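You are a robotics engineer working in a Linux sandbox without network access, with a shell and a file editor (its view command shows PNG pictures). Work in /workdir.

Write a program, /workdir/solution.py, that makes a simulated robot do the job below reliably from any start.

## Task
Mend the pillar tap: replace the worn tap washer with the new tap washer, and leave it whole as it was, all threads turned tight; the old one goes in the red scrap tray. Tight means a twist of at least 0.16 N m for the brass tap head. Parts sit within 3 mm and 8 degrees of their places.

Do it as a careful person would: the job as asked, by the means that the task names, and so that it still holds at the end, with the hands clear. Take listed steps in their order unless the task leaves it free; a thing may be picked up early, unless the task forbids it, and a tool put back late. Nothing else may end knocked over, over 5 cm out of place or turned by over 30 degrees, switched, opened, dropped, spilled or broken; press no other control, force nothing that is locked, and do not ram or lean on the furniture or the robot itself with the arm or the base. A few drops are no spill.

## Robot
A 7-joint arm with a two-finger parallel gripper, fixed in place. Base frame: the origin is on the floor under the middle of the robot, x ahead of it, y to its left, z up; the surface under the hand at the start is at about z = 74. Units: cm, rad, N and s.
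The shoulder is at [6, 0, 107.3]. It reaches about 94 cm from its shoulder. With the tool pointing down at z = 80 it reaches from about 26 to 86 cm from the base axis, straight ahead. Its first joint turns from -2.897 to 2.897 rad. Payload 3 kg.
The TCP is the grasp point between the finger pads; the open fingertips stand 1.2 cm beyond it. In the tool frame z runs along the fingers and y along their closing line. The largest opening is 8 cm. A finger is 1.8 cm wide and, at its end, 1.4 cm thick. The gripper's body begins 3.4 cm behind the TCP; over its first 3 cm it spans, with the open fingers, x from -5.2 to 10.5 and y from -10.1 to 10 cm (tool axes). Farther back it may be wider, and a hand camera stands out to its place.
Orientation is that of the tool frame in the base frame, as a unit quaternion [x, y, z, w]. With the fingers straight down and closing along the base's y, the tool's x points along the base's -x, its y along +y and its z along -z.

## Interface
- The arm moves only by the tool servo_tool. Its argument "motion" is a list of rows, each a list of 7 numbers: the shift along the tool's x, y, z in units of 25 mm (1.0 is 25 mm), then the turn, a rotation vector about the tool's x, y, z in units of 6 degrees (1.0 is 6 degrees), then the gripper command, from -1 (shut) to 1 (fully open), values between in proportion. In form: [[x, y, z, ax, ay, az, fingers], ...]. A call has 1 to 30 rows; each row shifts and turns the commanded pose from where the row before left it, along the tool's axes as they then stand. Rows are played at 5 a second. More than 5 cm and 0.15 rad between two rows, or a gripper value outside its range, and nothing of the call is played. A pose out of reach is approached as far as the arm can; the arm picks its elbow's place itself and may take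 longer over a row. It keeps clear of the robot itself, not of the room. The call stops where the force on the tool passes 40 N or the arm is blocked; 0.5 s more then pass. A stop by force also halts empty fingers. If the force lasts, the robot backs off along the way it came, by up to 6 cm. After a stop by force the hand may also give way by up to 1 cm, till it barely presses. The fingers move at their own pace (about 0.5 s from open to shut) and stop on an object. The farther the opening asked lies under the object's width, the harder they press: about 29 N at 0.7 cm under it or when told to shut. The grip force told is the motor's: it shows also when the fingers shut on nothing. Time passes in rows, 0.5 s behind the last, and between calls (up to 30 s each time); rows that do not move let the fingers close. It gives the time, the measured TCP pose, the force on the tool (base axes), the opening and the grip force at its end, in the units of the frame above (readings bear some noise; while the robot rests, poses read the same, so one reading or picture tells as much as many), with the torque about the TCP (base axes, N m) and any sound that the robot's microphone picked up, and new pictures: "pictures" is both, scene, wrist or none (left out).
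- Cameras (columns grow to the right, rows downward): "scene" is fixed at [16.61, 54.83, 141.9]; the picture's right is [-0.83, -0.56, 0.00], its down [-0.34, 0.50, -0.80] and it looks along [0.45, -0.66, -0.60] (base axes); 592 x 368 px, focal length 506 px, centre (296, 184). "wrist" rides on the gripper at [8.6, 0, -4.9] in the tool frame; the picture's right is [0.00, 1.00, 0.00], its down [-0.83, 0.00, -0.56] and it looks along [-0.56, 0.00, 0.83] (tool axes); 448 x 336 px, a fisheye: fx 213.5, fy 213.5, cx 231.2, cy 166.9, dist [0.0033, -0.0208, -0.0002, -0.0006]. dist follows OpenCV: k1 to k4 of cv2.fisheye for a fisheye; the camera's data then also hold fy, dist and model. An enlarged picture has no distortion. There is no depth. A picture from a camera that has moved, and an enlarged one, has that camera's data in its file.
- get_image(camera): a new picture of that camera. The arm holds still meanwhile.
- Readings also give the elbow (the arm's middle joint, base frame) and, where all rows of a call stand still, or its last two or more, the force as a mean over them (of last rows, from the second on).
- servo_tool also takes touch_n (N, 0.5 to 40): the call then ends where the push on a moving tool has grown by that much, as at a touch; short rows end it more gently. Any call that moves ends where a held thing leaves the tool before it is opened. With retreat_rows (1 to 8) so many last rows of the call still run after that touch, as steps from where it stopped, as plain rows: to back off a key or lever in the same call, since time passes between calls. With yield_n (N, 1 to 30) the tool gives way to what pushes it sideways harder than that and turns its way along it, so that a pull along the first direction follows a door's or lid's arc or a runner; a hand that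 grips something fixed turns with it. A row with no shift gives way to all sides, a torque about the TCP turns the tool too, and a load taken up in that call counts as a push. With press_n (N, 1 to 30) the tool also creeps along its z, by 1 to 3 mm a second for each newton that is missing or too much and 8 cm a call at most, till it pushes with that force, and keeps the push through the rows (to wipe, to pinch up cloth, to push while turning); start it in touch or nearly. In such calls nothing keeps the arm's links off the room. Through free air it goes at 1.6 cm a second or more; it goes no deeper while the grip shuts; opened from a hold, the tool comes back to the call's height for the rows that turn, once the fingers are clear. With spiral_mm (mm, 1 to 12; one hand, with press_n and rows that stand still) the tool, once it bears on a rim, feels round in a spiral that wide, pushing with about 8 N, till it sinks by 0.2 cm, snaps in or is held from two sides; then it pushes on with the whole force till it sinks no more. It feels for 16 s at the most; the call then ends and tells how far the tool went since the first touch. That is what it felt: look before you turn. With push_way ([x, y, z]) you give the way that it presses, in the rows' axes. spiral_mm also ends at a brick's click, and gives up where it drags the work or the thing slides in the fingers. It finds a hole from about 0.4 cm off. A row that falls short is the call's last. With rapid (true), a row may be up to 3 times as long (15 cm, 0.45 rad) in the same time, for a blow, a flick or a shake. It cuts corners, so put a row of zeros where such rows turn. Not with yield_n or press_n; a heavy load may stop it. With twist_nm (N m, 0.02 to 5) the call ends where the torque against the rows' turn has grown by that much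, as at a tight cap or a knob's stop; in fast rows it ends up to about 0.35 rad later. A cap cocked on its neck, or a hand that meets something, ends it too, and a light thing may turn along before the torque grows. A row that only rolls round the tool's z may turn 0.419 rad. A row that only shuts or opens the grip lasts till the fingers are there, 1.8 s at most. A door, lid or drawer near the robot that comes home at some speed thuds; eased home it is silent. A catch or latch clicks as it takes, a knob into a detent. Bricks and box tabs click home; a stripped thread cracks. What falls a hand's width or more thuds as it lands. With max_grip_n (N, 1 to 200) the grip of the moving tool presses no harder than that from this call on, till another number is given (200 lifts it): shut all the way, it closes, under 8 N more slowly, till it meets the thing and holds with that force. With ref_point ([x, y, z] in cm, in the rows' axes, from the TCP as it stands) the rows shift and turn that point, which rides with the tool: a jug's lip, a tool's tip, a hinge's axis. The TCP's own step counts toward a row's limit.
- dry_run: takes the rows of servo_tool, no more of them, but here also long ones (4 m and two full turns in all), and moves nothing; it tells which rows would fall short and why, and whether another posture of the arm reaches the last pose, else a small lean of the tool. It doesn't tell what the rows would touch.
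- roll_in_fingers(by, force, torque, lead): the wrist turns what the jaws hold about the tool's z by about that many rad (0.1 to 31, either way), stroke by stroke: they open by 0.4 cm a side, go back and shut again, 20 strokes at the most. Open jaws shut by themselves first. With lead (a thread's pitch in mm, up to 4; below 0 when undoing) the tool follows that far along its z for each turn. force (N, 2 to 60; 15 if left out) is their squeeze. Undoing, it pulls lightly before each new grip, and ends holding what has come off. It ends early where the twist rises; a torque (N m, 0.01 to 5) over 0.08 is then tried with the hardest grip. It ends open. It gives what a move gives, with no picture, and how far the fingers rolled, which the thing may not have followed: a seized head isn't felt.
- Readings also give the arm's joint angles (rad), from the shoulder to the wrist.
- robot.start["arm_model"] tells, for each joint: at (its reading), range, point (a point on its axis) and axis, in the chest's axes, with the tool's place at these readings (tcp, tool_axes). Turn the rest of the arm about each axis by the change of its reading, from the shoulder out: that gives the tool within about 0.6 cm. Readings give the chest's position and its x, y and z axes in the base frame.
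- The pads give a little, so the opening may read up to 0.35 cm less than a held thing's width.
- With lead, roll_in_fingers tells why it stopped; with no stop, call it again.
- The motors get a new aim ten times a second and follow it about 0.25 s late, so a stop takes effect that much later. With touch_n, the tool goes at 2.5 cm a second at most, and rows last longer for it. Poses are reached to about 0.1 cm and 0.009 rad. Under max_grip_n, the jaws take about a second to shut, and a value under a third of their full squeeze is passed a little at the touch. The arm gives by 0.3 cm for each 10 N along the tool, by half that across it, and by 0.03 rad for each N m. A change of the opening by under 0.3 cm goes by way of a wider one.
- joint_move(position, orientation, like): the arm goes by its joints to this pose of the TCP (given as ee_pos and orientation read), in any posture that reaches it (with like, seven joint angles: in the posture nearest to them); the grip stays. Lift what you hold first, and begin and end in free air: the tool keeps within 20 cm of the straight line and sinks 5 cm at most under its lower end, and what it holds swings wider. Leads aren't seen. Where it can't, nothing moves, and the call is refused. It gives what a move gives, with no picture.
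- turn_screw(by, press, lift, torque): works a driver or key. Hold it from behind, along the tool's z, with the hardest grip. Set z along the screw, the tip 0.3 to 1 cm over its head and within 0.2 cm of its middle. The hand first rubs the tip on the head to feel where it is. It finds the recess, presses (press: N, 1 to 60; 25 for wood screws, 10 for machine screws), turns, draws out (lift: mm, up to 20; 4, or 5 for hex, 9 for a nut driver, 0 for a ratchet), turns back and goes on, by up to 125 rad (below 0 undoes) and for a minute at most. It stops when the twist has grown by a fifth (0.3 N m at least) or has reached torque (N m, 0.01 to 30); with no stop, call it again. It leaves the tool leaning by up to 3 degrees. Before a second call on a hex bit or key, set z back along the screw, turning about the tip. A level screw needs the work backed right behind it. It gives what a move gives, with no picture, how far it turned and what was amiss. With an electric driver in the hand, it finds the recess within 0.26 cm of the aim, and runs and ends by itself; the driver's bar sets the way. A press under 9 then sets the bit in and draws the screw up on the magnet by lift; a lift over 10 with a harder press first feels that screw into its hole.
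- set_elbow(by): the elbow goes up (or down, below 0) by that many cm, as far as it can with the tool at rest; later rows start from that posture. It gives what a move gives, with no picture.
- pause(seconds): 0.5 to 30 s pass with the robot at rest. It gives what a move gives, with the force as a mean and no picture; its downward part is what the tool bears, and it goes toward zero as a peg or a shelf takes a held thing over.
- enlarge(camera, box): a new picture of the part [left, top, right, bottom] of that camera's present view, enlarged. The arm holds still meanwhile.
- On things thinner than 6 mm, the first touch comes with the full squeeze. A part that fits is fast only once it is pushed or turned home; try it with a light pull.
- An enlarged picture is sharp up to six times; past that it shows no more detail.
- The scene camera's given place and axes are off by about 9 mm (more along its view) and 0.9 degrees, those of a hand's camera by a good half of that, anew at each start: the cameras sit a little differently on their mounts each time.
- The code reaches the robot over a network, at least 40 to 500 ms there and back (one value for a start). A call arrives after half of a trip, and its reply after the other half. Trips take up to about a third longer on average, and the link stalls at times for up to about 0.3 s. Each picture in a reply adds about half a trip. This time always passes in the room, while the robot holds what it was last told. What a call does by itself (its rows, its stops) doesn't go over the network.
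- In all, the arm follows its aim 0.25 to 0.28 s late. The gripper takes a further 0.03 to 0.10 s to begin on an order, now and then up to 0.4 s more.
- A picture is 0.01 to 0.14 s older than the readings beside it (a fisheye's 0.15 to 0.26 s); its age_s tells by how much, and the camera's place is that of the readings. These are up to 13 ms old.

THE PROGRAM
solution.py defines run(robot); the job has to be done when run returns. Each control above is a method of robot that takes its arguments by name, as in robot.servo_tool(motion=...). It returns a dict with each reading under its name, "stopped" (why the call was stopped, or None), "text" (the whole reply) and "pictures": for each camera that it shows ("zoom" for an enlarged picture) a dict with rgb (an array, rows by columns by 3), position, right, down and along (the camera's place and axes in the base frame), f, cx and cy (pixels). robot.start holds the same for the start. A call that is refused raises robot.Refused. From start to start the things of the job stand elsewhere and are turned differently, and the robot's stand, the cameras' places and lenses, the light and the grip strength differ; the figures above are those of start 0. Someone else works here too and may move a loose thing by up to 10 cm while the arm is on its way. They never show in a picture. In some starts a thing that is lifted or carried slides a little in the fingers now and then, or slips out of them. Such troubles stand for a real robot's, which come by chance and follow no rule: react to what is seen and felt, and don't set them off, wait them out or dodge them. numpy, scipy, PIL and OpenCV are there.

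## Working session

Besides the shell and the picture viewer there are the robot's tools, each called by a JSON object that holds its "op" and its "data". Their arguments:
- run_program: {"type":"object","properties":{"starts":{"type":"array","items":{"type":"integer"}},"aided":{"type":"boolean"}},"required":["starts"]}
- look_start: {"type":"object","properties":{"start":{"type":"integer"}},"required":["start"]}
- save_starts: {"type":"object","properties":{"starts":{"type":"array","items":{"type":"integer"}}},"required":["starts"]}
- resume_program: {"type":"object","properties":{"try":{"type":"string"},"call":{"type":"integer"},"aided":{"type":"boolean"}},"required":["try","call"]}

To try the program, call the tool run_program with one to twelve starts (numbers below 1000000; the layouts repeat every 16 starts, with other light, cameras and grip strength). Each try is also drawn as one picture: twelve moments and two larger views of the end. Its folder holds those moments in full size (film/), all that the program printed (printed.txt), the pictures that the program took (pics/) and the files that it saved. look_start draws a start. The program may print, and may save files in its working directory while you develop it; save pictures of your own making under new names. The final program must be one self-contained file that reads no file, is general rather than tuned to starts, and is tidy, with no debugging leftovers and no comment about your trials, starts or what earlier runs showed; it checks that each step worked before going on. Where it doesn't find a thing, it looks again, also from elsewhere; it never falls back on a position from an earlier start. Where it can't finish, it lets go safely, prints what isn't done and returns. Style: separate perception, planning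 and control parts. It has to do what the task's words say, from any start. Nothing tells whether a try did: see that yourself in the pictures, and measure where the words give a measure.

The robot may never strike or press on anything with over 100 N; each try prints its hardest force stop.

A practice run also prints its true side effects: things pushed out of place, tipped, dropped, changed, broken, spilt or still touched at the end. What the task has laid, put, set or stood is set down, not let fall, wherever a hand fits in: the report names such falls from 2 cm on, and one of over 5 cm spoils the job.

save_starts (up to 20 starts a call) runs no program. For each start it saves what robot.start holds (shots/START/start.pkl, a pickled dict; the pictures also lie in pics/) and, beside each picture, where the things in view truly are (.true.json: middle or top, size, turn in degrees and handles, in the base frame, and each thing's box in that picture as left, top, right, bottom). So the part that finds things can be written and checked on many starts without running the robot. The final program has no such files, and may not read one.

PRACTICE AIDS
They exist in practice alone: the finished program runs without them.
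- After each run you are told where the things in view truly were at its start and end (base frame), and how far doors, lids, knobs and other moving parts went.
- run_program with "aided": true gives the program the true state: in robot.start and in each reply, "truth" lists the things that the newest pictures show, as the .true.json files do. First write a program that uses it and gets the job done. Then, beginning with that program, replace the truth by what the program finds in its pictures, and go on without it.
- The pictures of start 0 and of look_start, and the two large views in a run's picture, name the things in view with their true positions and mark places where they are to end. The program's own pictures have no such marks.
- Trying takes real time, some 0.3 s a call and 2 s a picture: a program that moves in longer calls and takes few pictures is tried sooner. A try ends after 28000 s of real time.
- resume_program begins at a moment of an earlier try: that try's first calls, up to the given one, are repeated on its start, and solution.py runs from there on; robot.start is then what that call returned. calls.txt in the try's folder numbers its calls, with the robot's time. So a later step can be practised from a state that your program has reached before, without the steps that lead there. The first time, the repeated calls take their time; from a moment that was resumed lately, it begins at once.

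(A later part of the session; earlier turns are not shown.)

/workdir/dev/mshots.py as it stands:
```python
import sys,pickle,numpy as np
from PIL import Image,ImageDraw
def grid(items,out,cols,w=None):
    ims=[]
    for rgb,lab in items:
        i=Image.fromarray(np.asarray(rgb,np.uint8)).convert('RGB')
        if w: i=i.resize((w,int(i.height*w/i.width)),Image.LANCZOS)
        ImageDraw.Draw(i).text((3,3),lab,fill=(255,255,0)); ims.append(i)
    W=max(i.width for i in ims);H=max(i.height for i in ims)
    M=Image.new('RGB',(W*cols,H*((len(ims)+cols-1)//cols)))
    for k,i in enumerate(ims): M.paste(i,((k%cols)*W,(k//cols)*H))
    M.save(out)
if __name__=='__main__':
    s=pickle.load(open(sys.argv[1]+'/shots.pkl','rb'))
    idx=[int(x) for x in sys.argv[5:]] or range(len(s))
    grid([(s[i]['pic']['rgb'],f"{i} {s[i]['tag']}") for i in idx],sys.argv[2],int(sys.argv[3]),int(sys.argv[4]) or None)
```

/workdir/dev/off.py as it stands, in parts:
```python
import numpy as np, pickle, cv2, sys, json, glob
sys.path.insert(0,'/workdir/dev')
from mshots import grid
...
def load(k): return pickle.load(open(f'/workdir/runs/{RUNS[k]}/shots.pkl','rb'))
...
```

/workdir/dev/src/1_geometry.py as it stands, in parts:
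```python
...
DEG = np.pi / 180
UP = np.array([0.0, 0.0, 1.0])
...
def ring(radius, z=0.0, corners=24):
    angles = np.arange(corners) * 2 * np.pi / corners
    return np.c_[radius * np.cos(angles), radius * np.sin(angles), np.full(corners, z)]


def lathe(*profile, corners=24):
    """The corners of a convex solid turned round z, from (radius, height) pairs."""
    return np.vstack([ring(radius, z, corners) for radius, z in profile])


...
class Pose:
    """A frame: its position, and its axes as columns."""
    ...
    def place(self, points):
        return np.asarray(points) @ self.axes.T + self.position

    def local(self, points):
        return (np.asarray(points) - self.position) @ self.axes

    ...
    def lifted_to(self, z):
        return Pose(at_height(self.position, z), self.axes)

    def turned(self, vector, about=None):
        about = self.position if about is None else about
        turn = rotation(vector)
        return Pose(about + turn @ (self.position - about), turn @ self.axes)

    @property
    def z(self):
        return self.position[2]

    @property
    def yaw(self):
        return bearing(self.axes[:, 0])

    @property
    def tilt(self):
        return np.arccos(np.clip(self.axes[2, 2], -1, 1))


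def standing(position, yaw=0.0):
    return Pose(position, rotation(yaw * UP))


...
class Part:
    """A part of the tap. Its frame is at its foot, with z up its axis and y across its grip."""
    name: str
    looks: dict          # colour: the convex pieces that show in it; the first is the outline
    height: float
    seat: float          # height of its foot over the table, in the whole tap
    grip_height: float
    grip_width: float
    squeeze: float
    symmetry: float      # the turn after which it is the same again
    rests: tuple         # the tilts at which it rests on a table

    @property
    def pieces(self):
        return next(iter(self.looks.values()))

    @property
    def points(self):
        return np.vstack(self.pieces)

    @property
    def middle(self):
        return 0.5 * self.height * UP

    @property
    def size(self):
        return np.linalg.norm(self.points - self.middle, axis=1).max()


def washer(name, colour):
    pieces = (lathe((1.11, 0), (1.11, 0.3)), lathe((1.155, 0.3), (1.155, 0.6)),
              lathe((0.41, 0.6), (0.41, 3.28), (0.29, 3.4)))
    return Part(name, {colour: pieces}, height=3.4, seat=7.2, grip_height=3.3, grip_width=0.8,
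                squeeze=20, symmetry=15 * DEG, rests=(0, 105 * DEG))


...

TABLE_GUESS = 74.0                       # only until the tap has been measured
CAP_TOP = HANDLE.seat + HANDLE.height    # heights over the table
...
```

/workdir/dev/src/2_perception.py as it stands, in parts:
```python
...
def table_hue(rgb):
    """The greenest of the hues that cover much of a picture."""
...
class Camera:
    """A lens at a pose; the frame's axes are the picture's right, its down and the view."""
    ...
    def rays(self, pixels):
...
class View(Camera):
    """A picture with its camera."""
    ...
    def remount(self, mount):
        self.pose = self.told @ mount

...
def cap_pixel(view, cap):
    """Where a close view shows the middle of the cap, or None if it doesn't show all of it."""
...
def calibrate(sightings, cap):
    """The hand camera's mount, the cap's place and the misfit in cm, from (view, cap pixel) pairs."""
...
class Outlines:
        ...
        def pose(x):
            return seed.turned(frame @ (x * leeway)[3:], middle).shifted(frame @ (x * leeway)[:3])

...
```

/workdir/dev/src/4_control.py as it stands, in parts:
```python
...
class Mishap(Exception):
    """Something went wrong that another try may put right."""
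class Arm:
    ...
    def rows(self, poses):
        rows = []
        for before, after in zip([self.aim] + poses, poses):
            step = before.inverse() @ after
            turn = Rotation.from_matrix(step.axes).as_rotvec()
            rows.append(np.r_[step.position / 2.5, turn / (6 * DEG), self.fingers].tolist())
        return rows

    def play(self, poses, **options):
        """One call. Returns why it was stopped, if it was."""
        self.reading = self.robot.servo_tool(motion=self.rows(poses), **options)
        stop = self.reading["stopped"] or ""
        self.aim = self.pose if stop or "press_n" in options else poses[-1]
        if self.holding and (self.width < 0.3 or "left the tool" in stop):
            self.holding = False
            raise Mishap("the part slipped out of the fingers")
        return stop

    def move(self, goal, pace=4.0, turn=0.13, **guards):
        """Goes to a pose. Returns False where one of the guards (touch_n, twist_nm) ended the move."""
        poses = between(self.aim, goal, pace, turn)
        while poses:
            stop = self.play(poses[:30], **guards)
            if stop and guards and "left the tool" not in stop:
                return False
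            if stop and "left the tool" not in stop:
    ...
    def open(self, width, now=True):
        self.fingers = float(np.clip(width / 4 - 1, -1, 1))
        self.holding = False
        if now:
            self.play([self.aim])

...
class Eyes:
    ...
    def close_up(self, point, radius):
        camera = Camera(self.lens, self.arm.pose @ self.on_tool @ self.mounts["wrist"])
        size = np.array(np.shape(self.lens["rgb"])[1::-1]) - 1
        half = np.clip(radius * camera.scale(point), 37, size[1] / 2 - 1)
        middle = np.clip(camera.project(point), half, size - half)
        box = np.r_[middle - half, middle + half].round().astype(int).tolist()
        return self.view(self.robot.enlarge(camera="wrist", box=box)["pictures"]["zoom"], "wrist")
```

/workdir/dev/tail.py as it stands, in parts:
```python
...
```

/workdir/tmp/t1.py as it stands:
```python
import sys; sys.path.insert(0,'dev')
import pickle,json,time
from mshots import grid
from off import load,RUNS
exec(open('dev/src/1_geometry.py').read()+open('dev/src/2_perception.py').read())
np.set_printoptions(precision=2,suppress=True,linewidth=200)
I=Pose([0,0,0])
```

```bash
        pose = arm.aim @ self.grip
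        if self.bench.on_tap(self.held, pose):
            top = {HANDLE: HEAD.seat + HEAD.height, HEAD: WORN.seat + WORN.height}.get(self.held, RIM_TOP)
            arm.move(arm.aim.shifted(max(0.5, self.bench.table + top + 0.5 - pose.z) * UP), pace=0.3)
        arm.move(arm.aim.shifted(1.5 * UP), pace=1.0)

    def lifts_freely(self):
        """A light pull; the tool stays where it was if the held part is fast."""
        arm = self.arm
        start = arm.aim
        if arm.move(start.shifted(0.5 * UP), pace=0.1, touch_n=4.5):
            return True
        arm.move(start)
        return False

    def release(self):
        arm, part = self.arm, self.held
        self.bench.parts[part] = arm.pose @ self.grip
        self.held = None
        arm.open(open_width(arm.width))
        top = self.bench.parts[part].place(part.points)[:, 2].max()
        arm.move(arm.aim.lifted_to(max(arm.aim.z + 1, top + 2.5)), pace=1.5)

    def fetch(self, part, pose, goal=None):
        self.take(part, pose, goal)
        self.lift()

    def park(self):
        """Stands the held part on a free spot of the table."""
        self.lift()
        spots = self.bench.free_spots(self.arm.aim.position)
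        while len(spots):
            spot = spots[0]
            if self.set_down(spot, lambda: self.eyes.overview().shows("table", spot + ring(3.5)).mean() > 0.6):
                return
            spots = spots[gap(spots, spot) > 6]
        raise Mishap("the table has no free spot")

    def set_down(self, spot, still_free):
        """Lowers the held part till it touches, and lets go. Returns False where the spot won't do."""
        arm = self.arm
        tools = self.bench.set_downs(self.held, self.grip, spot)
        if not tools:
            return False
        self.travel(tools[0].shifted(8 * UP))
        self.check_grip()
        tools = self.bench.set_downs(self.held, self.grip, spot)
        if not tools or not still_free():
            return False
        self.travel(tools[0].shifted(8 * UP))
        arm.move(tools[0].shifted(1.8 * UP), pace=1.5)
        arm.move(tools[0].shifted(-1.0 * UP), pace=0.2, touch_n=2.5)
        if abs(arm.pose.z - tools[0].z) > 0.8:
            raise Mishap(f"the {self.held.name} didn't come down where it should")
        self.release()
        return True

    def offer(self, home, depth):
        """Brings the held part just over its place in the tap, into which it goes by depth."""
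        part = self.held
        self.travel((home @ self.grip.inverse()).shifted((depth + 2.5) * UP))
        self.check_grip()
        tool = home @ self.grip.inverse()
        if tool_pose(tool.position, 0).axes[:, 2] @ tool.axes[:, 2] < np.cos(8 * DEG) or \
                np.linalg.norm(home.local(tool.position) - part.grip_height * UP) > 0.7:
            raise Mishap(f"the {part.name} has shifted in the fingers")
        self.arm.settle(tool.shifted((depth + 0.4) * UP))

    def push_home(self, home, within):
        """Presses the held part gently into the tap, till its foot is within so much of its home."""
        for options in ({}, {}, {"spiral_mm": 4}):
            self.arm.press(4, **options)
            if (self.arm.pose @ self.grip).z - home.z < within:
                return
        raise Mishap(f"the {self.held.name} doesn't go into its place")

    def grip_hexagon(self, pose, turn):
        """Grips the head where it sits in the tap, with the wrist near a turn from the line of the arm."""
        arm = self.arm
        grasp = Grasp(tool_at(HEAD, nearest_turn(HEAD, pose, bearing(pose.position) + turn)), HEAD.grip_width, HEAD.squeeze)
        if self.held is None:
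            self.grasp(HEAD, pose, grasp)
        else:
            self.held = None
            self.bench.parts[HEAD] = pose
            arm.open(open_width(HEAD.grip_width))
            arm.move(grasp.tool, turn=0.4)
            arm.settle(grasp.tool)
            self.shut_on(HEAD, pose, grasp)
        return grasp.tool

    def unscrew(self, pose):
        """Undoes the head by half turns, till a light pull lifts it."""
        for _ in range(12):
            tool = self.grip_hexagon(pose, -40 * DEG)
            self.arm.move(screwed(tool, 179.9 * DEG), turn=0.2)
            pose = screwed(pose, np.pi)
            if self.lifts_freely():
                return
        raise Mishap("the head doesn't come out")

    def screw_in(self, pose):
        """Runs the head in by half turns till it bites, then tightens it degree by degree."""
        arm = self.arm
        for _ in range(12):
            tool = self.grip_hexagon(pose, 140 * DEG)
            if not arm.move(screwed(tool, -179.9 * DEG), turn=0.15, twist_nm=0.1):
                break
            pose = screwed(pose, -np.pi)
        for _ in range(35):
            arm.move(arm.aim.turned(-1.5 * DEG * UP))
            if arm.reading["wrist_torque"][2] > TIGHT:
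                return
        raise Mishap("the head doesn't come tight")


def run(robot):
    Job(robot).run()
E
cat > dev/tail.py <<'E'


# ------------------------------------------------------------------ dev only
import builtins, pickle, time, traceback, base64
np.set_printoptions(precision=2, suppress=True, linewidth=220)
LOG = open('log.txt', 'w')
TRUTH = {}; SHOTS = []; CALLS = [0]
NAMES = {HANDLE: ('cross handle', 45), HEAD: ('brass tap head', 90), WORN: ('worn tap washer', 0), NEW: ('new tap washer', 0)}
def log(*a): builtins.print(*a, file=LOG, flush=True)
def print(*a): builtins.print(*a); log('SAY', *a)
class Spy:
    def __init__(s, r): s.r = r; s.start = r.start; s.Refused = r.Refused
    def __getattr__(s, name):
        def call(**k):
            CALLS[0] += 1
            l = getattr(s.r, name)(**k)
            for t in l.get('truth', []):
                if 'centre' in t: TRUTH[t['name']] = t
            for c, p in (l.get('pictures') or {}).items():
                SHOTS.append(dict(pic=p, tag=f'{CALLS[0]} {c}', K=dict(TRUTH), p=l.get('ee_pos'), q=l.get('orientation')))
            opts = {a: b for a, b in k.items() if a != 'motion'}
            if name == 'servo_tool':
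                P = Pose(l['ee_pos'], Rotation.from_quat(l['orientation']).as_matrix())
                heard = [x for x in l['text'].split('\n') if x.startswith('heard')]
                log(f"  {CALLS[0]} n={len(k['motion'])} {opts or ''} p={P.position} a={(tool_angles(P)/DEG).round(1)} F={l['force']} Tz={l['wrist_torque'][2]} w={l['width']} g={l['finger_force']}", (l['stopped'] or '')[:70], *heard)
            elif name == 'dry_run': log(f"  {CALLS[0]} dry", l['text'][:200].replace('\n', ' | '))
            return l
        return call
def against(part, pose):
    t = TRUTH.get(NAMES[part][0])
    if pose is None or t is None: return ''
    return f"err={pose.place(part.middle) - t['centre']} tilt={pose.tilt/DEG:.1f}/{t['tilt']} dyaw={wrapped(pose.yaw - (t['yaw'] + NAMES[part][1]) * DEG, part.symmetry)/DEG:.1f}"
def wrap(owner, name, after):
    f = owner[name] if isinstance(owner, dict) else getattr(owner, name)
    def g(*a, **k):
        t0 = time.process_time(); r = f(*a, **k); after(r, time.process_time() - t0, *a); return r
    owner.__setitem__(name, g) if isinstance(owner, dict) else setattr(owner, name, g)
LASTMATCH = [0]
wrap(Outlines, 'match', lambda r, t, *a: LASTMATCH.__setitem__(0, r))
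wrap(globals(), 'estimate_pose', lambda r, t, part, *a: log(f'EST {part.name} at call {CALLS[0]}', None if r is None else r.position, against(part, r), f'match={LASTMATCH[0]:.2f} {t:.1f}s'))
def _grip(r, t, part, view, tool, grip):
    log(f'GRIP {part.name} at call {CALLS[0]}', None if r is None else f"shift={r.place(part.middle) - grip.place(part.middle)} swing={Rotation.from_matrix(r.axes @ grip.axes.T).as_rotvec()/DEG}", 'new', r and against(part, tool @ r), 'old', against(part, tool @ grip), f'match={LASTMATCH[0]:.2f} {t:.1f}s')
wrap(globals(), 'estimate_grip', _grip)
wrap(globals(), 'calibrate', lambda r, t, s, c: log('CAL', len(s), r[0].position, Rotation.from_matrix(r[0].axes).as_rotvec() / DEG, 'cap', r[1], 'true', TRUTH.get('cross handle', {}).get('centre'), f'misfit {r[2]:.3f}'))
def pack(job):
    P = lambda p: None if p is None else (p.position, p.axes)
    b = job.bench
    return dict(call=CALLS[0], aim=P(job.arm.aim), fingers=job.arm.fingers, holding=job.arm.holding, hues=job.eyes.hues, mount=P(job.eyes.mounts['wrist']), on_tool=P(job.eyes.on_tool),
                lens={k: (v if k != 'rgb' else None) for k, v in job.eyes.lens.items()}, homes={k.name: P(v) for k, v in job.homes.items()}, lost={k.name: v for k, v in job.lost.items()},
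                held=job.held and job.held.name, grip=P(job.grip), tap=P(b.tap), tray=P(b.tray), parts={k.name: P(v) for k, v in b.parts.items()}, cells=b.open_cells.astype(np.float16), clutter=b.clutter.astype(np.float16))
def unpack(robot, s):
    P = lambda p: None if p is None else Pose(*p); N = {p.name: p for p in NAMES}
    job = Job.__new__(Job); job.robot = robot; CALLS[0] = s['call']
    job.arm = a = Arm.__new__(Arm); a.robot = robot; a.reading = robot.start; a.aim = P(s['aim']); a.fingers = s['fingers']; a.holding = s['holding']
    job.eyes = e = Eyes.__new__(Eyes); e.robot, e.arm = robot, a; e.lens = dict(s['lens'], rgb=np.zeros((336, 448, 3))); e.on_tool = P(s['on_tool']); e.hues = s['hues']; e.mounts = dict(scene=Pose([0, 0, 0]), wrist=P(s['mount']))
    job.bench = b = Bench.__new__(Bench); b.tap = P(s['tap']); b.table = b.tap.z; b.tray = P(s['tray']); b.parts = {N[k]: P(v) for k, v in s['parts'].items()}; b.open_cells = s['cells'].astype(float); b.clutter = s['clutter'].astype(float)
    job.homes = {N[k]: P(v) for k, v in s['homes'].items()}; job.lost = {N[k]: v for k, v in s['lost'].items()}; job.held = s['held'] and N[s['held']]; job.grip = P(s['grip'])
    for k, v in vars(FRESH).items(): vars(job).setdefault(k, v)
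    return job
class FRESH: pass
POINTS = []; SKIP = []
_empty = Job.empty_hand; _persist = Job.persist; STEP = ['']
def persist(job, name, step):
    if SKIP:
        if name != SKIP[0]: return True
        SKIP.clear()
    STEP[0] = name; return _persist(job, name, step)
def empty_hand(job):
    if job.bench is not None:
        POINTS.append(dict(pack(job), step=STEP[0])); log(f'STEP {STEP[0]} POINT call={CALLS[0]} t={job.arm.reading["t"]}')
    _empty(job)
Job.persist = persist; Job.empty_hand = empty_hand
STATE = None; EXPERIMENT = None
def run(robot):
    spy = Spy(robot)
    try:
        if STATE:
            s = pickle.loads(base64.b64decode(STATE)); job = unpack(spy, s); SKIP.append(s['step'])
        else: job = Job(spy)
        EXPERIMENT(job) if EXPERIMENT else job.run()
    except Exception:
        print(traceback.format_exc()[-1500:])
    pickle.dump(POINTS, open('points.pkl', 'wb')); pickle.dump(SHOTS, open('shots.pkl', 'wb'))
E
cat > build.sh <<'E'
#!/bin/bash
# build.sh            final file;   build.sh dev [EXTRA.py|-] [RUN CALL]   with logging, an experiment and a saved state
cd /workdir; cat dev/src/[1-5]_*.py > solution.py
if [ "$1" = dev ]; then
  cat dev/tail.py >> solution.py
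  [ -n "$2" ] && [ "$2" != - ] && cat $2 >> solution.py
  [ -n "$3" ] && python - "$3" "$4" >> solution.py <<'P'
import sys,pickle,base64
s=[p for p in pickle.load(open(f'runs/{sys.argv[1]}/points.pkl','rb')) if p['call']==int(sys.argv[2])][-1]
print('STATE =',repr(base64.b64encode(pickle.dumps(s)).decode()))
P
fi
python -c "import solution" ; rm -f log.txt; rm -rf __pycache__
E
bash build.sh dev; cat > dev/e11.py <<'E'
def EXPERIMENT(job):
    a=job.arm
    for tool in (tool_pose([60,0,90],0), tool_pose([100,0,90],0), tool_pose([75,0,78],0,.8),tool_pose([60,0,90],3.9)):
        r=job.robot.r.dry_run(motion=a.rows(between(a.aim,tool,30,1.0))); print({k:v for k,v in r.items()})
E
bash build.sh dev dev/e11.py
```

```text
(no output)
```

{"op": "run_program", "data": {"starts": [0], "aided": true}}

```text
start 0: the program ran to its end; ended at 0 s after 4 calls; force stops 0; side effects: none; picture: runs/015_start0/film.png
truly, at the start (base frame, cm): new tap washer middle [49.8, 14.9, 75.7], turned 68.0 degrees; brass tap head middle [66.8, 9.0, 85.1], turned -90.0 degrees; cross handle middle [66.8, 9.0, 88.2], turned -90.0 degrees; scrap tray top [53.3, 2.9, 74.4], turned -118.0 degrees; red scrap tray middle [53.3, 2.9, 74.9], turned -118.0 degrees; red seal middle [56.8, -25.5, 74.6], turned -90.0 degrees; trap body middle [68.2, -24.5, 77.6], turned 0.0 degrees
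truly, at the end (base frame, cm): new tap washer middle [49.8, 14.9, 75.7], turned 68.0 degrees; brass tap head middle [66.8, 9.0, 85.1], turned -90.0 degrees; cross handle middle [66.8, 9.0, 88.2], turned -90.0 degrees; scrap tray top [53.3, 2.9, 74.4], turned -118.0 degrees; red scrap tray middle [53.3, 2.9, 74.9], turned -118.0 degrees; red seal middle [56.8, -25.5, 74.6], turned -90.0 degrees; trap body middle [68.2, -24.5, 77.6], turned 0.0 degrees
'trap body', 'centre': [68.2, -24.5, 77.6], 'size': [8.8, 6.0, 7.2], 'yaw': 0.0, 'tilt': 0, 'foot_top_z': [74.0, 81.2]}], 'pictures': {}}
{'stopped': None, 'text': 'would fall short: row 2 (row 2: the arm is stretched; short by 5.4 cm and 0.105 rad; no clear posture reaches the last pose from here; it does with the tool turned by [0.0, -0.524, 0.0] rad about the base axes)', 'would fall short': 'row 2 (row 2: the arm is stretched; short by 5.4 cm and 0.105 rad; no clear posture reaches the last pose from here; it does with the tool turned by [0.0, -0.524, 0.0] rad about the base axes)', 'truth': [{'name': 'new tap washer', 'centre': [49.8, 14.9, 75.7], 'size': [2.3, 2.3, 3.4], 'yaw': 68.0, 'tilt': 0, 'foot_top_z': [74.0, 77.4]}, {'name': 'brass tap head', 'centre': [66.8, 9.0, 85.1], 'size': [3.8, 3.8, 6.2], 'yaw': -90.0, 'tilt': 0, 'foot_top_z': [82.0, 88.2]}, {'name': 'cross handle', 'centre': [66.8, 9.0, 88.2], 'size': [5.6, 5.6, 1.9], 'yaw': -90.0, 'tilt': 0, 'foot_top_z': [87.2, 89.1]}, {'name': 'scrap tray', 'top': [53.3, 2.9, 74.4], 'size': [9.4, 7.4], 'yaw': -118.0}, {'name': 'red scrap tray', 'centre': [53.3, 2.9, 74.9], 'size': [10.0, 8.0, 1.8], 'yaw': -118.0, 'tilt': 0, 'foot_top_z': [74.0, 75.8]}, {'name': 'red seal', 'centre': [56.8, -25.5, 74.6], 'size': [4.0, 4.0, 1.1], 'yaw': -90.0, 'tilt': 0, 'foot_top_z':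 [74.0, 75.1]}, {'name': 'trap body', 'centre': [68.2, -24.5, 77.6], 'size': [8.8, 6.0, 7.2], 'yaw': 0.0, 'tilt': 0, 'foot_top_z': [74.0, 81.2]}], 'pictures': {}}
{'stopped': None, 'text': 'every row is in reach', 'every row is in reach': '', 'truth': [{'name': 'new tap washer', 'centre': [49.8, 14.9, 75.7], 'size': [2.3, 2.3, 3.4], 'yaw': 68.0, 'tilt': 0, 'foot_top_z': [74.0, 77.4]}, {'name': 'brass tap head', 'centre': [66.8, 9.0, 85.1], 'size': [3.8, 3.8, 6.2], 'yaw': -90.0, 'tilt': 0, 'foot_top_z': [82.0, 88.2]}, {'name': 'cross handle', 'centre': [66.8, 9.0, 88.2], 'size': [5.6, 5.6, 1.9], 'yaw': -90.0, 'tilt': 0, 'foot_top_z': [87.2, 89.1]}, {'name': 'scrap tray', 'top': [53.3, 2.9, 74.4], 'size': [9.4, 7.4], 'yaw': -118.0}, {'name': 'red scrap tray', 'centre': [53.3, 2.9, 74.9], 'size': [10.0, 8.0, 1.8], 'yaw': -118.0, 'tilt': 0, 'foot_top_z': [74.0, 75.8]}, {'name': 'red seal', 'centre': [56.8, -25.5, 74.6], 'size': [4.0, 4.0, 1.1], 'yaw': -90.0, 'tilt': 0, 'foot_top_z': [74.0, 75.1]}, {'name': 'trap body', 'centre': [68.2, -24.5, 77.6], 'size': [8.8, 6.0, 7.2], 'yaw': 0.0, 'tilt': 0, 'foot_top_z': [74.0, 81.2]}], 'pictures': {}}
```

```bash
cd /workdir && bash build.sh dev && cat > l.sh <<'E'
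#!/bin/bash
# l.sh RUNGLOB : summary lines of the logs
for d in runs/$1; do echo "== $d"; grep -v '^  ' $d/log.txt | cut -c1-${2:-200}; done
E
```

```text
(no output)
```

{"op": "run_program", "data": {"starts": [0], "aided": true}}

```text
start 0: the program ran to its end; ended at 151 s after 90 calls; force stops 0; side effects: spare tap handle is still touched; picture: runs/016_start0/film.png
truly, at the start (base frame, cm): new tap washer middle [49.8, 14.9, 75.7], turned 68.0 degrees; brass tap head middle [66.8, 9.0, 85.1], turned -90.0 degrees; cross handle middle [66.8, 9.0, 88.2], turned -90.0 degrees; scrap tray top [53.3, 2.9, 74.4], turned -118.0 degrees; red scrap tray middle [53.3, 2.9, 74.9], turned -118.0 degrees; red seal middle [56.8, -25.5, 74.6], turned -90.0 degrees; trap body middle [68.2, -24.5, 77.6], turned 0.0 degrees
truly, at the end (base frame, cm): new tap washer middle [49.8, 14.9, 75.7], turned 68.0 degrees; brass tap head middle [66.8, 9.0, 85.1], turned -90.0 degrees; cross handle middle [66.8, 9.0, 113.2], turned -90.0 degrees; scrap tray top [53.3, 2.9, 74.4], turned -118.0 degrees; tap leaflet middle [88.3, 1.8, 87.3], turned -78.0 degrees; red scrap tray middle [53.3, 2.9, 74.9], turned -118.0 degrees
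While trying to take the handle off: the table has no free spot
While trying to take the handle off: the table has no free spot
While trying to take the handle off: the table has no free spot
While trying to take the handle off: the table has no free spot
While trying to take the handle off: the table has no free spot
While trying to take the handle off: the table has no free spot
While trying to take the handle off: the table has no free spot
While trying to take the handle off: the table has no free spot
While letting go: the table has no free spot
Not done: take the handle off; take the head out; put the worn washer in the scrap tray; put the new washer in; screw the head in tight; push the handle on; see that the worn washer is still in the tray
```

```bash
cd /workdir && head -75 runs/016_start0/log.txt | cut -c1-170; python - <<'E'
exec(open('/workdir/tmp/t1.py').read())
s=pickle.load(open('runs/016_start0/points.pkl','rb'))[0]
print(s['tap'],s['tray'],s['parts'].keys(),len(s['cells']),len(s['clutter']))
im=np.zeros((500,500,3),np.uint8)
for P,c in((s['cells'],(0,150,0)),(s['clutter'],(255,255,255))):
    q=((P[:,:2].astype(float)-s['tap'][0][:2])*4.5+250).astype(int); im[499-q[:,0],499-q[:,1]]=c
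S=pickle.load(open('runs/016_start0/shots.pkl','rb'))
grid([(im,'map')]+[(x['pic']['rgb'],x['tag']) for x in S[2:5]+S[5:15:3]],'tmp/a.png',4,440)
E
```

```text
  3 n=1  p=[ 41.44  -6.68 109.14] a=[-0.  0.  0.] F=[0.0, 0.2, -0.1] Tz=-0.02 w=7.99 g=0.0 
  4 n=5  p=[ 51.49   6.61 106.24] a=[ 7.1  0.  -0.1] F=[0.1, -0.3, 0.5] Tz=-0.01 w=7.99 g=0.0 
  6 n=11  p=[ 64.24   8.16 105.93] a=[-72.9   0.   -0.3] F=[0.6, 0.7, 0.2] Tz=0.01 w=7.99 g=0.1 
  8 n=22  p=[ 64.32   8.07 105.9 ] a=[87.2  0.   0.3] F=[0.5, 0.1, 0.6] Tz=-0.02 w=7.99 g=0.0 
  10 dry every row is in reach
  11 n=1  p=[ 67.42   8.72 105.73] a=[87.  -0.1  0.4] F=[0.5, -0.1, 1.0] Tz=0.02 w=7.99 g=0.0 
  12 n=1  p=[ 67.32   8.8  102.02] a=[87.6 -0.1  0.1] F=[0.3, 0.1, -0.6] Tz=0.03 w=7.99 g=0.1 
  14 dry every row is in reach
  15 n=11  p=[ 67.21   8.75 102.31] a=[167.4  -0.2   0. ] F=[-0.8, 0.5, -0.6] Tz=-0.01 w=7.99 g=0.1 
  16 n=3  p=[67.11  8.85 92.29] a=[167.3  -0.2   0. ] F=[0.3, 0.0, 0.7] Tz=-0.02 w=7.99 g=0.0 
  18 dry every row is in reach
  19 n=11  p=[67.23  8.75 92.37] a=[87.2 -0.2  0. ] F=[0.2, 0.3, 0.1] Tz=0.03 w=7.99 g=0.0 
  21 dry every row is in reach
  22 n=1  p=[67.28  8.89 95.59] a=[87.6 -0.1  0.1] F=[-1.0, -0.6, -0.2] Tz=-0.01 w=7.99 g=0.0 
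  23 n=6  p=[65.61 14.29 95.78] a=[46.9  0.1  0. ] F=[0.7, 0.2, -1.1] Tz=0.01 w=7.99 g=0.0 
  25 dry every row is in reach
  26 n=7  p=[67.12  8.76 96.03] a=[ 7.2  0.  20.1] F=[-0.2, -0.7, 0.1] Tz=0.02 w=7.99 g=0.1 
  27 n=1  p=[67.4   8.72 93.03] a=[ 7.4 -0.  20. ] F=[-0.3, -0.5, 0.8] Tz=0.0 w=7.99 g=0.1 
  29 dry every row is in reach
  30 n=4  p=[67.29  8.56 92.86] a=[  7.3 -19.7   0.1] F=[0.0, 0.2, -0.6] Tz=0.03 w=7.99 g=0.0 
  32 dry every row is in reach
  33 n=1  p=[67.14  8.32 94.97] a=[  7.5 -19.9  -0.3] F=[-0.2, 0.2, -0.5] Tz=0.02 w=7.99 g=0.1 
  34 n=6  p=[64.15  8.23 94.88] a=[ 7.4 17.9 -0.1] F=[0.3, 0.0, -0.5] Tz=0.01 w=7.99 g=0.0 
  36 dry every row is in reach
  37 n=7  p=[67.24  8.77 94.8 ] a=[-32.6  -0.3 -20. ] F=[0.4, 0.7, -0.4] Tz=-0.01 w=7.99 g=0.1 
  38 n=1  p=[67.15  8.77 92.8 ] a=[-32.7  -0.3 -20.1] F=[-0.9, -0.3, 1.2] Tz=-0.01 w=7.99 g=0.0 
  40 dry every row is in reach
  41 n=7  p=[67.24  8.63 92.87] a=[-72.9   0.1  -0.2] F=[-0.7, -0.3, 0.0] Tz=0.0 w=7.99 g=0.0 
  42 n=1  p=[67.29  8.62 91.  ] a=[-72.8   0.1  -0.2] F=[0.2, 0.6, 0.1] Tz=0.01 w=7.99 g=0.1 
  44 dry every row is in reach
  45 n=11  p=[67.23  8.69 90.88] a=[7.5 0.3 0. ] F=[-0.3, -0.4, -0.7] Tz=0.0 w=7.99 g=0.0 
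  46 n=1  p=[67.28  8.68 89.74] a=[7.5 0.3 0.1] F=[1.0, 0.2, -0.8] Tz=-0.02 w=7.99 g=0.1 
CAL 10 [ 0.39  0.58 -0.41] [-0.03  0.33 -0.16] cap [66.71  9.08 89.18] true [66.8, 9.0, 88.2] misfit 0.081
STEP take the handle off POINT call=47 t=42.0
  48 n=1  p=[67.29  8.63 93.2 ] a=[7.3 0.1 0.1] F=[0.0, 0.2, -0.3] Tz=0.0 w=7.99 g=0.1 
  49 n=5  p=[66.68  9.18 93.18] a=[37.9  0.   0. ] F=[0.0, -0.3, -0.2] Tz=0.03 w=7.99 g=0.1 
  51 n=13  p=[66.64  9.02 93.27] a=[-52.7  -0.2  -0.1] F=[0.6, -0.2, 0.0] Tz=-0.01 w=7.99 g=0.0 
EST handle at call 52 [66.74  9.07 87.25] err=[-0.04  0.07  0.  ] tilt=0.8/0 dyaw=-0.4 match=0.92 0.2s
  53 dry every row is in reach
  54 n=1  p=[66.64  9.01 93.25] a=[-52.5  -0.1   0.1] F=[0.3, -0.3, 0.1] Tz=-0.03 w=4.78 g=0.1 
  55 n=14  p=[66.62  9.12 93.18] a=[44.7  0.  -0.1] F=[0.0, 1.3, 0.7] Tz=-0.01 w=4.78 g=0.0 
  56 n=1  p=[66.63  9.09 92.63] a=[44.5  0.1 -0.2] F=[-0.3, -0.3, 0.8] Tz=0.05 w=4.78 g=0.0 
  57 n=3  p=[66.56  9.02 91.25] a=[44.5  0.1 -0.2] F=[0.0, 0.0, -0.4] Tz=-0.01 w=4.78 g=0.1 
  58 n=1  p=[66.79  9.13 91.12] a=[44.5  0.  -0.1] F=[0.3, -0.5, 0.2] Tz=0.02 w=4.78 g=0.1 
  59 n=1  p=[66.78  9.13 91.13] a=[44.5  0.1 -0.2] F=[-0.2, -0.2, 0.8] Tz=0.02 w=4.78 g=0.2 
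  60 n=5 {'touch_n': 6} p=[66.78  9.07 88.86] a=[44.6  0.   0.3] F=[-0.2, 0.7, -0.1] Tz=0.01 w=4.78 g=0.0 
  61 n=1  p=[66.78  9.09 88.86] a=[44.6  0.   0.3] F=[0.5, 0.2, 0.9] Tz=0.02 w=4.78 g=0.0 
  62 n=3 {'max_grip_n': 60} p=[66.78  9.03 88.86] a=[44.7 -0.   0.4] F=[1.5, -1.1, 0.2] Tz=0.06 w=3.02 g=29.5 
  63 n=6  p=[66.72  9.1  90.3 ] a=[44.6  0.   0.3] F=[-0.1, -0.2, -0.2] Tz=0.03 w=3.02 g=28.7  heard: pop
  64 n=2  p=[66.83  9.   91.87] a=[44.6  0.   0.3] F=[0.7, 0.5, -0.1] Tz=0.0 w=3.01 g=28.5 
  65 n=2  p=[66.91  9.14 92.36] a=[44.7 -0.   0.4] F=[0.1, -0.2, -1.2] Tz=-0.03 w=3.01 g=28.9 
  66 n=2  p=[66.8   9.   93.89] a=[44.6  0.   0.3] F=[-0.4, 0.0, -0.8] Tz=0.01 w=3.01 g=27.9 
SAY While trying to take the handle off: the table has no free spot
STEP take the handle off POINT call=66 t=66.3
  67 n=5 {'touch_n': 4.5} p=[66.78  9.   94.52] a=[44.6  0.   0.3] F=[0.4, 1.0, 0.3] Tz=-0.02 w=3.01 g=28.4 
  68 n=2  p=[66.75  9.   94.97] a=[44.6  0.   0.3] F=[-0.3, -0.1, -1.2] Tz=-0.01 w=3.01 g=28.7 
  69 n=2  p=[66.71  8.99 96.46] a=[44.6  0.   0.3] F=[-1.2, 0.4, -0.4] Tz=0.0 w=3.01 g=28.0 
SAY While trying to take the handle off: the table has no free spot
STEP take the handle off POINT call=69 t=79.3
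  70 n=5 {'touch_n': 4.5} p=[66.73  9.   96.85] a=[44.6  0.   0.3] F=[0.3, -0.2, -0.5] Tz=0.02 w=3.01 g=28.6 
  71 n=2  p=[66.73  8.97 97.33] a=[44.6  0.   0.3] F=[-0.4, -0.6, -0.5] Tz=-0.01 w=3.01 g=28.9 
  72 n=2  p=[66.78  9.13 98.79] a=[44.6  0.   0.3] F=[0.5, 0.3, 0.0] Tz=0.02 w=3.01 g=28.3 
SAY While trying to take the handle off: the table has no free spot
STEP take the handle off POINT call=72 t=91.4
  73 n=5 {'touch_n': 4.5} p=[66.82  9.03 99.35] a=[44.6  0.   0.3] F=[-0.7, 0.2, -0.3] Tz=-0.03 w=3.01 g=28.5 
  74 n=2  p=[66.82  9.04 99.84] a=[44.6  0.   0.3] F=[0.7, -0.1, 0.0] Tz=-0.03 w=3.01 g=27.9 
  75 n=2  p=[ 66.79   9.06 101.37] a=[44.6  0.   0.3] F=[-0.1, -0.1, -0.4] Tz=-0.02 w=3.01 g=28.6 
SAY While trying to take the handle off: the table has no free spot
STEP take the handle off POINT call=75 t=103.6
  76 n=5 {'touch_n': 4.5} p=[ 66.8    8.98 101.88] a=[44.6  0.   0.3] F=[0.1, 0.5, -0.3] Tz=0.0 w=3.01 g=28.3 
  77 n=2  p=[ 66.87   8.99 102.35] a=[44.6 -0.1  0.3] F=[0.3, 0.3, -0.9] Tz=-0.01 w=3.01 g=28.4 
  78 n=2  p=[ 66.85   8.97 103.79] a=[44.6  0.   0.3] F=[-0.1, 0.1, -0.6] Tz=0.01 w=3.01 g=28.5 
SAY While trying to take the handle off: the table has no free spot
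STEP take the handle off POINT call=78 t=113.6
  79 n=5 {'touch_n': 4.5} p=[ 66.88   8.99 104.33] a=[44.6  0.   0.3] F=[0.0, 0.2, 0.1] Tz=0.02 w=3.01 g=28.4 
(array([66.71,  9.08, 74.08]), array([[-0.,  1.,  0.],
       [-1., -0.,  0.],
       [ 0.,  0.,  1.]])) (array([53.29,  2.95, 74.08]), array([[ 0.48, -0.88,  0.  ],
       [ 0.88,  0.48,  0.  ],
       [ 0.  ,  0.  ,  1.  ]])) dict_keys(['worn washer', 'tap head', 'handle', 'new washer']) 8969 3991
```

View /workdir/tmp/a.png

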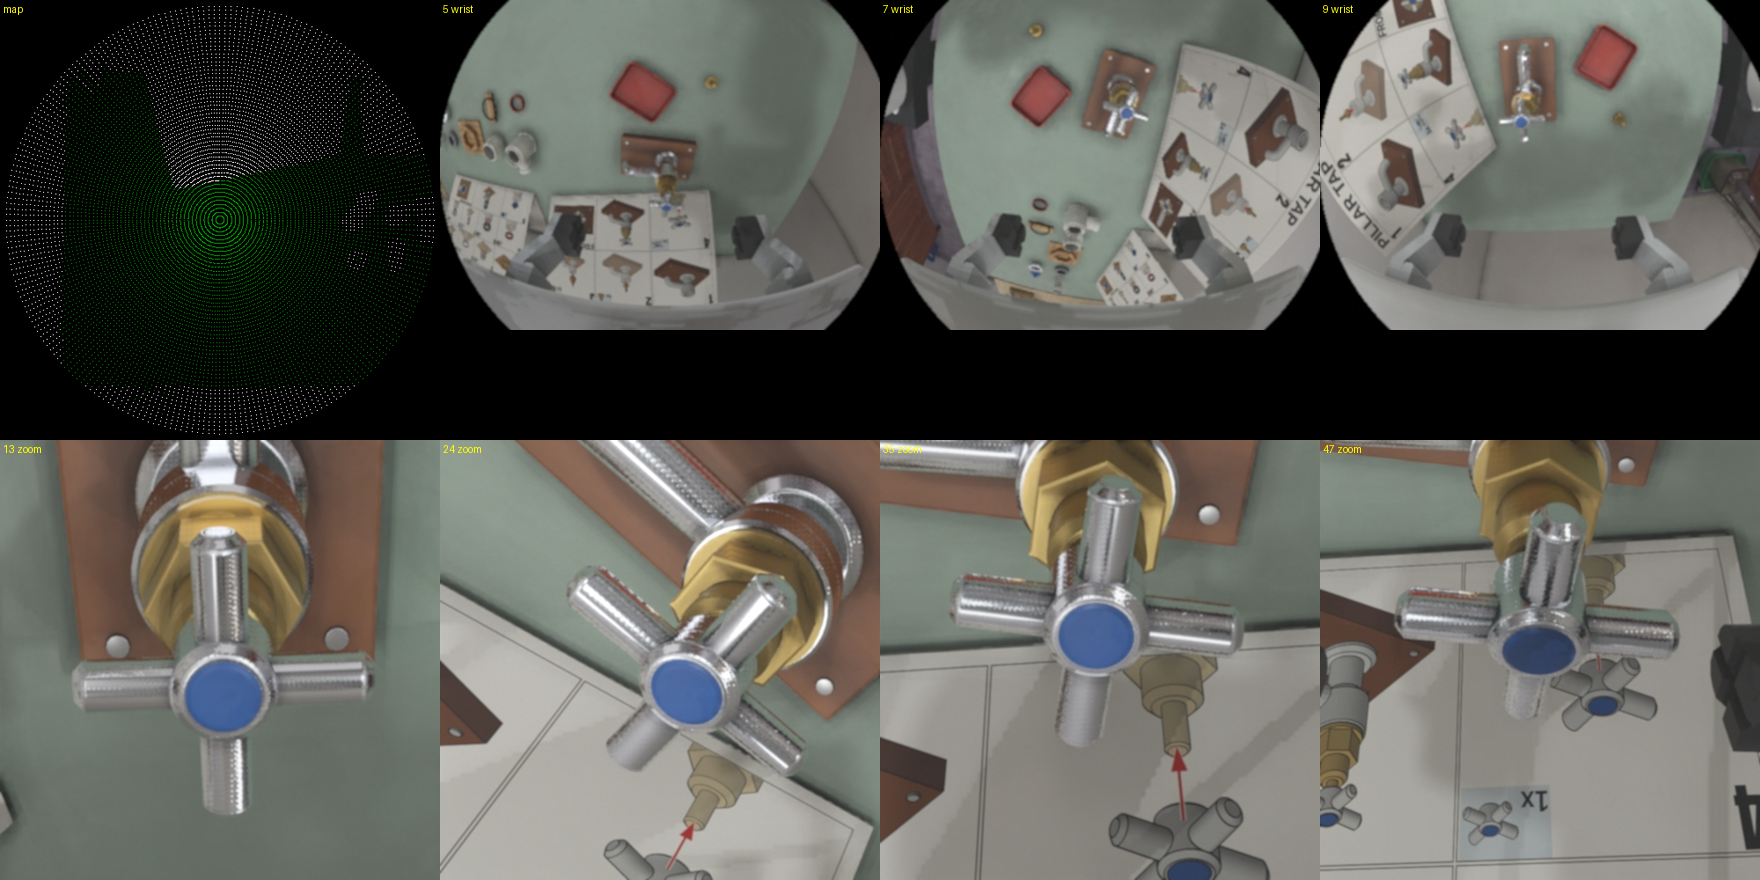

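```bash
cd /workdir && cat > tmp/t4.py <<'E'
exec(open('/workdir/tmp/t1.py').read())
S=pickle.load(open(f'runs/{sys.argv[1]}/shots.pkl','rb')); h=table_hue(S[0]['pic']['rgb'])
Z=[x for x in S if 'zoom' in x['tag']][:10]; T=np.array([*Z[0]['K']['cross handle']['centre'][:2],89.1])
sg=[]
for x in Z:
    v=View(x['pic'],h,I); sg.append((v,cap_pixel(v,T)))
m,c,f=calibrate(sg,T); print(m.position,c,f)
for (v,px),x in zip(sg,Z):
    v.remount(m); p=v.pose.local(c); tool=Pose(x['p'],Rotation.from_quat(x['q']).as_matrix()) if x['p'] else None
    print(x['tag'],np.round(p[:2]-p[2]*(px-v.centre)/v.focal,3).tolist(),round(p[2],1),x['pic']['age_s'],np.round(v.rays(px)@v.pose.axes,2), tool and np.round(tool.local(v.told.position),2))
E
python tmp/t4.py 016_start0; sed -n 1,30p runs/016_start0/calls.txt | cut -c1-120
```

```text
[ 0.39  0.58 -0.41] [66.71  9.08 89.18] 0.08104162434751139
13 zoom [-0.013, -0.01] 20.1 0.167 [ 0.   -0.16  0.99] None
17 zoom [-0.034, -0.011] 12.1 0.168 [-0.05  0.19  0.98] None
20 zoom [0.053, -0.026] 12.1 0.194 [-0.    0.18  0.98] None
24 zoom [0.014, -0.004] 13.0 0.194 [-0.35 -0.18  0.92] None
28 zoom [0.01, -0.026] 12.1 0.177 [-0.12  0.1   0.99] None
31 zoom [-0.048, -0.011] 11.1 0.165 [0.01 0.05 1.  ] None
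35 zoom [0.018, 0.017] 15.5 0.171 [-0.01  0.29  0.96] None
39 zoom [-0.013, 0.081] 11.8 0.171 [0.07 0.12 0.99] None
43 zoom [-0.008, -0.016] 10.5 0.194 [-0.08  0.21  0.97] None
47 zoom [0.023, 0.006] 9.5 0.181 [-0.01  0.31  0.95] None
1 0.1 s get_image
2 0.3 s get_image
3 1.2 s servo_tool
4 3.0 s servo_tool
5 3.0 s get_image
6 5.9 s servo_tool
7 6.0 s get_image
8 11.1 s servo_tool
9 11.2 s get_image
10 11.7 s dry_run
11 12.5 s servo_tool
12 13.4 s servo_tool
13 13.6 s enlarge
14 13.7 s dry_run
15 16.6 s servo_tool
16 17.8 s servo_tool
17 17.9 s enlarge
18 18.1 s dry_run
19 20.9 s servo_tool
20 21.0 s enlarge
21 21.2 s dry_run
22 22.0 s servo_tool
23 23.8 s servo_tool
24 23.9 s enlarge
25 24.1 s dry_run
26 26.1 s servo_tool
27 26.9 s servo_tool
28 27.0 s enlarge
29 27.1 s dry_run
30 28.6 s servo_tool
```

```bash
cd /workdir && cat > dev/ed.py <<'E'
import glob
def rep(old,new,count=1):
    hits=[p for p in sorted(glob.glob('/workdir/dev/src/*.py')) if old in open(p).read()]
    assert len(hits)==1,(hits,old)
    s=open(hits[0]).read(); assert count==0 or s.count(old)==count,(s.count(old),old)
    open(hits[0],'w').write(s.replace(old,new))
def cut(start,end,new):
    """replace from `start` up to (not including) `end`"""
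    hits=[p for p in sorted(glob.glob('/workdir/dev/src/*.py')) if start in open(p).read()]
    assert len(hits)==1,(hits,start)
    s=open(hits[0]).read(); i=s.index(start); j=s.index(end,i+len(start)) if end else len(s)
    open(hits[0],'w').write(s[:i]+new+s[j:])
E
python - <<'E'
import sys; sys.path.insert(0,'/workdir/dev')
from ed import *
rep('''    looks: dict          # colour: the convex pieces that show in it; the first is the outline
''','''    pieces: tuple        # convex pieces, by their corners
    looks: dict          # colour: the pieces that show in it
''')
rep('''    @property
    def pieces(self):
        return next(iter(self.looks.values()))

''','')
cut('''    return Part(name, {colour: pieces}''','TABLE_GUESS =','''    return Part(name, pieces, {colour: pieces}, height=3.4, seat=7.2, grip_height=3.3, grip_width=0.8,
                squeeze=20, symmetry=15 * DEG, rests=(0, 105 * DEG))


def tap_head():
    pieces = (lathe((1.2, 0), (1.2, 0.7)), lathe((1.89, 0.7), (1.89, 1.1)),
              lathe((1.74, 1.1), (1.74, 2.72), corners=6), lathe((1.09, 2.72), (1.09, 4.03), (0.81, 4.35)),
              lathe((0.42, 4.35), (0.42, 6.08), (0.3, 6.2)))
    return Part("tap head", pieces, {"brass": pieces}, height=6.2, seat=8.0, grip_height=3.15, grip_width=2.98,
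                squeeze=60, symmetry=60 * DEG, rests=(0, 103 * DEG))


def cross_handle():
    def cross(hub_foot, radius, level, reach):
        arm = lathe((radius - 0.11, -reach), (radius, 0.12 - reach), (radius, reach - 0.12), (radius - 0.11, reach),
                    corners=12)[:, [2, 0, 1]]
        hub = lathe((0.97, hub_foot), (0.97, 1.69), (0.76, 1.9))
        return (hub, *(standing(level * UP, yaw * DEG).place(arm) for yaw in (45, 135)))

    # The lower part of the chrome mirrors the table, so less of it shows than there is.
    looks = {"chrome and blue": cross(0.9, 0.35, 1.33, 2.72), "blue": (ring(CAP_RADIUS, 1.9),)}
    return Part("handle", cross(0, 0.45, 1.1, 2.8), looks, height=1.9, seat=13.2, grip_height=1.6, grip_width=2.98,
                squeeze=60, symmetry=90 * DEG, rests=(0, 180 * DEG))


CAP_RADIUS = 0.68
WORN = washer("worn washer", "verdigris")
NEW = washer("new washer", "brass and rubber")
HEAD = tap_head()
HANDLE = cross_handle()

''')
rep('''        self.reading = self.robot.servo_tool(motion=self.rows(poses), **options)
        stop = self.reading["stopped"] or ""
        self.aim = self.pose if stop or "press_n" in options else poses[-1]
        if self.holding and (self.width < 0.3 or "left the tool" in stop):
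            self.holding = False
            raise Mishap("the part slipped out of the fingers")
        return stop
''','''        self.reading = self.robot.servo_tool(motion=self.rows(poses), **options)
        stop = self.reading["stopped"] or ""
        self.aim = self.pose if stop or "press_n" in options else poses[-1]
        self.check_hold()
        return stop

    def rest(self, seconds=0.5):
        self.reading = self.robot.pause(seconds=seconds)
        self.check_hold()

    def check_hold(self):
        if self.holding and (self.width < 0.3 or "left the tool" in (self.reading["stopped"] or "")):
            self.holding = False
            raise Mishap("the part slipped out of the fingers")
''')
rep('''        camera = Camera(self.lens, self.arm''','''        self.arm.rest()
        camera = Camera(self.lens, self.arm''')
E
bash build.sh dev
```

```text
(no output)
```

{"op": "run_program", "data": {"starts": [0], "aided": true}}

```text
start 0: the program ran to its end; ended at 1639 s after 1093 calls; force stops 0; side effects: none; picture: runs/017_start0/film.png
truly, at the start (base frame, cm): new tap washer middle [49.8, 14.9, 75.7], turned 68.0 degrees; brass tap head middle [66.8, 9.0, 85.1], turned -90.0 degrees; cross handle middle [66.8, 9.0, 88.2], turned -90.0 degrees; scrap tray top [53.3, 2.9, 74.4], turned -118.0 degrees; red scrap tray middle [53.3, 2.9, 74.9], turned -118.0 degrees; red seal middle [56.8, -25.5, 74.6], turned -90.0 degrees; trap body middle [68.2, -24.5, 77.6], turned 0.0 degrees
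truly, at the end (base frame, cm): new tap washer middle [49.8, 14.9, 75.7], turned 68.0 degrees; brass tap head middle [62.6, -11.0, 77.1], turned 170.0 degrees; cross handle middle [64.7, 27.0, 75.0], turned -97.0 degrees; worn tap washer middle [66.8, 9.0, 82.9], turned -90.0 degrees; scrap tray top [53.3, 2.9, 74.4], turned -118.0 degrees; tap leaflet middle [88.3, 1.8, 87.3], turned -78.0 degrees; red scrap tray middle [53.3, 2.9, 74.9], turned -118.0 degrees
While trying to put the worn washer in the scrap tray: the worn washer isn't in sight
While trying to put the worn washer in the scrap tray: the worn washer isn't in sight
While trying to put the worn washer in the scrap tray: the worn washer isn't in sight
While trying to put the worn washer in the scrap tray: the worn washer isn't in sight
While trying to put the worn washer in the scrap tray: the worn washer isn't in sight
While trying to put the worn washer in the scrap tray: the worn washer isn't in sight
While trying to put the worn washer in the scrap tray: the worn washer isn't in sight
While trying to put the worn washer in the scrap tray: the worn washer isn't in sight
Not done: put the worn washer in the scrap tray; put the new washer in; screw the head in tight; push the handle on; see that the worn washer is still in the tray
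```

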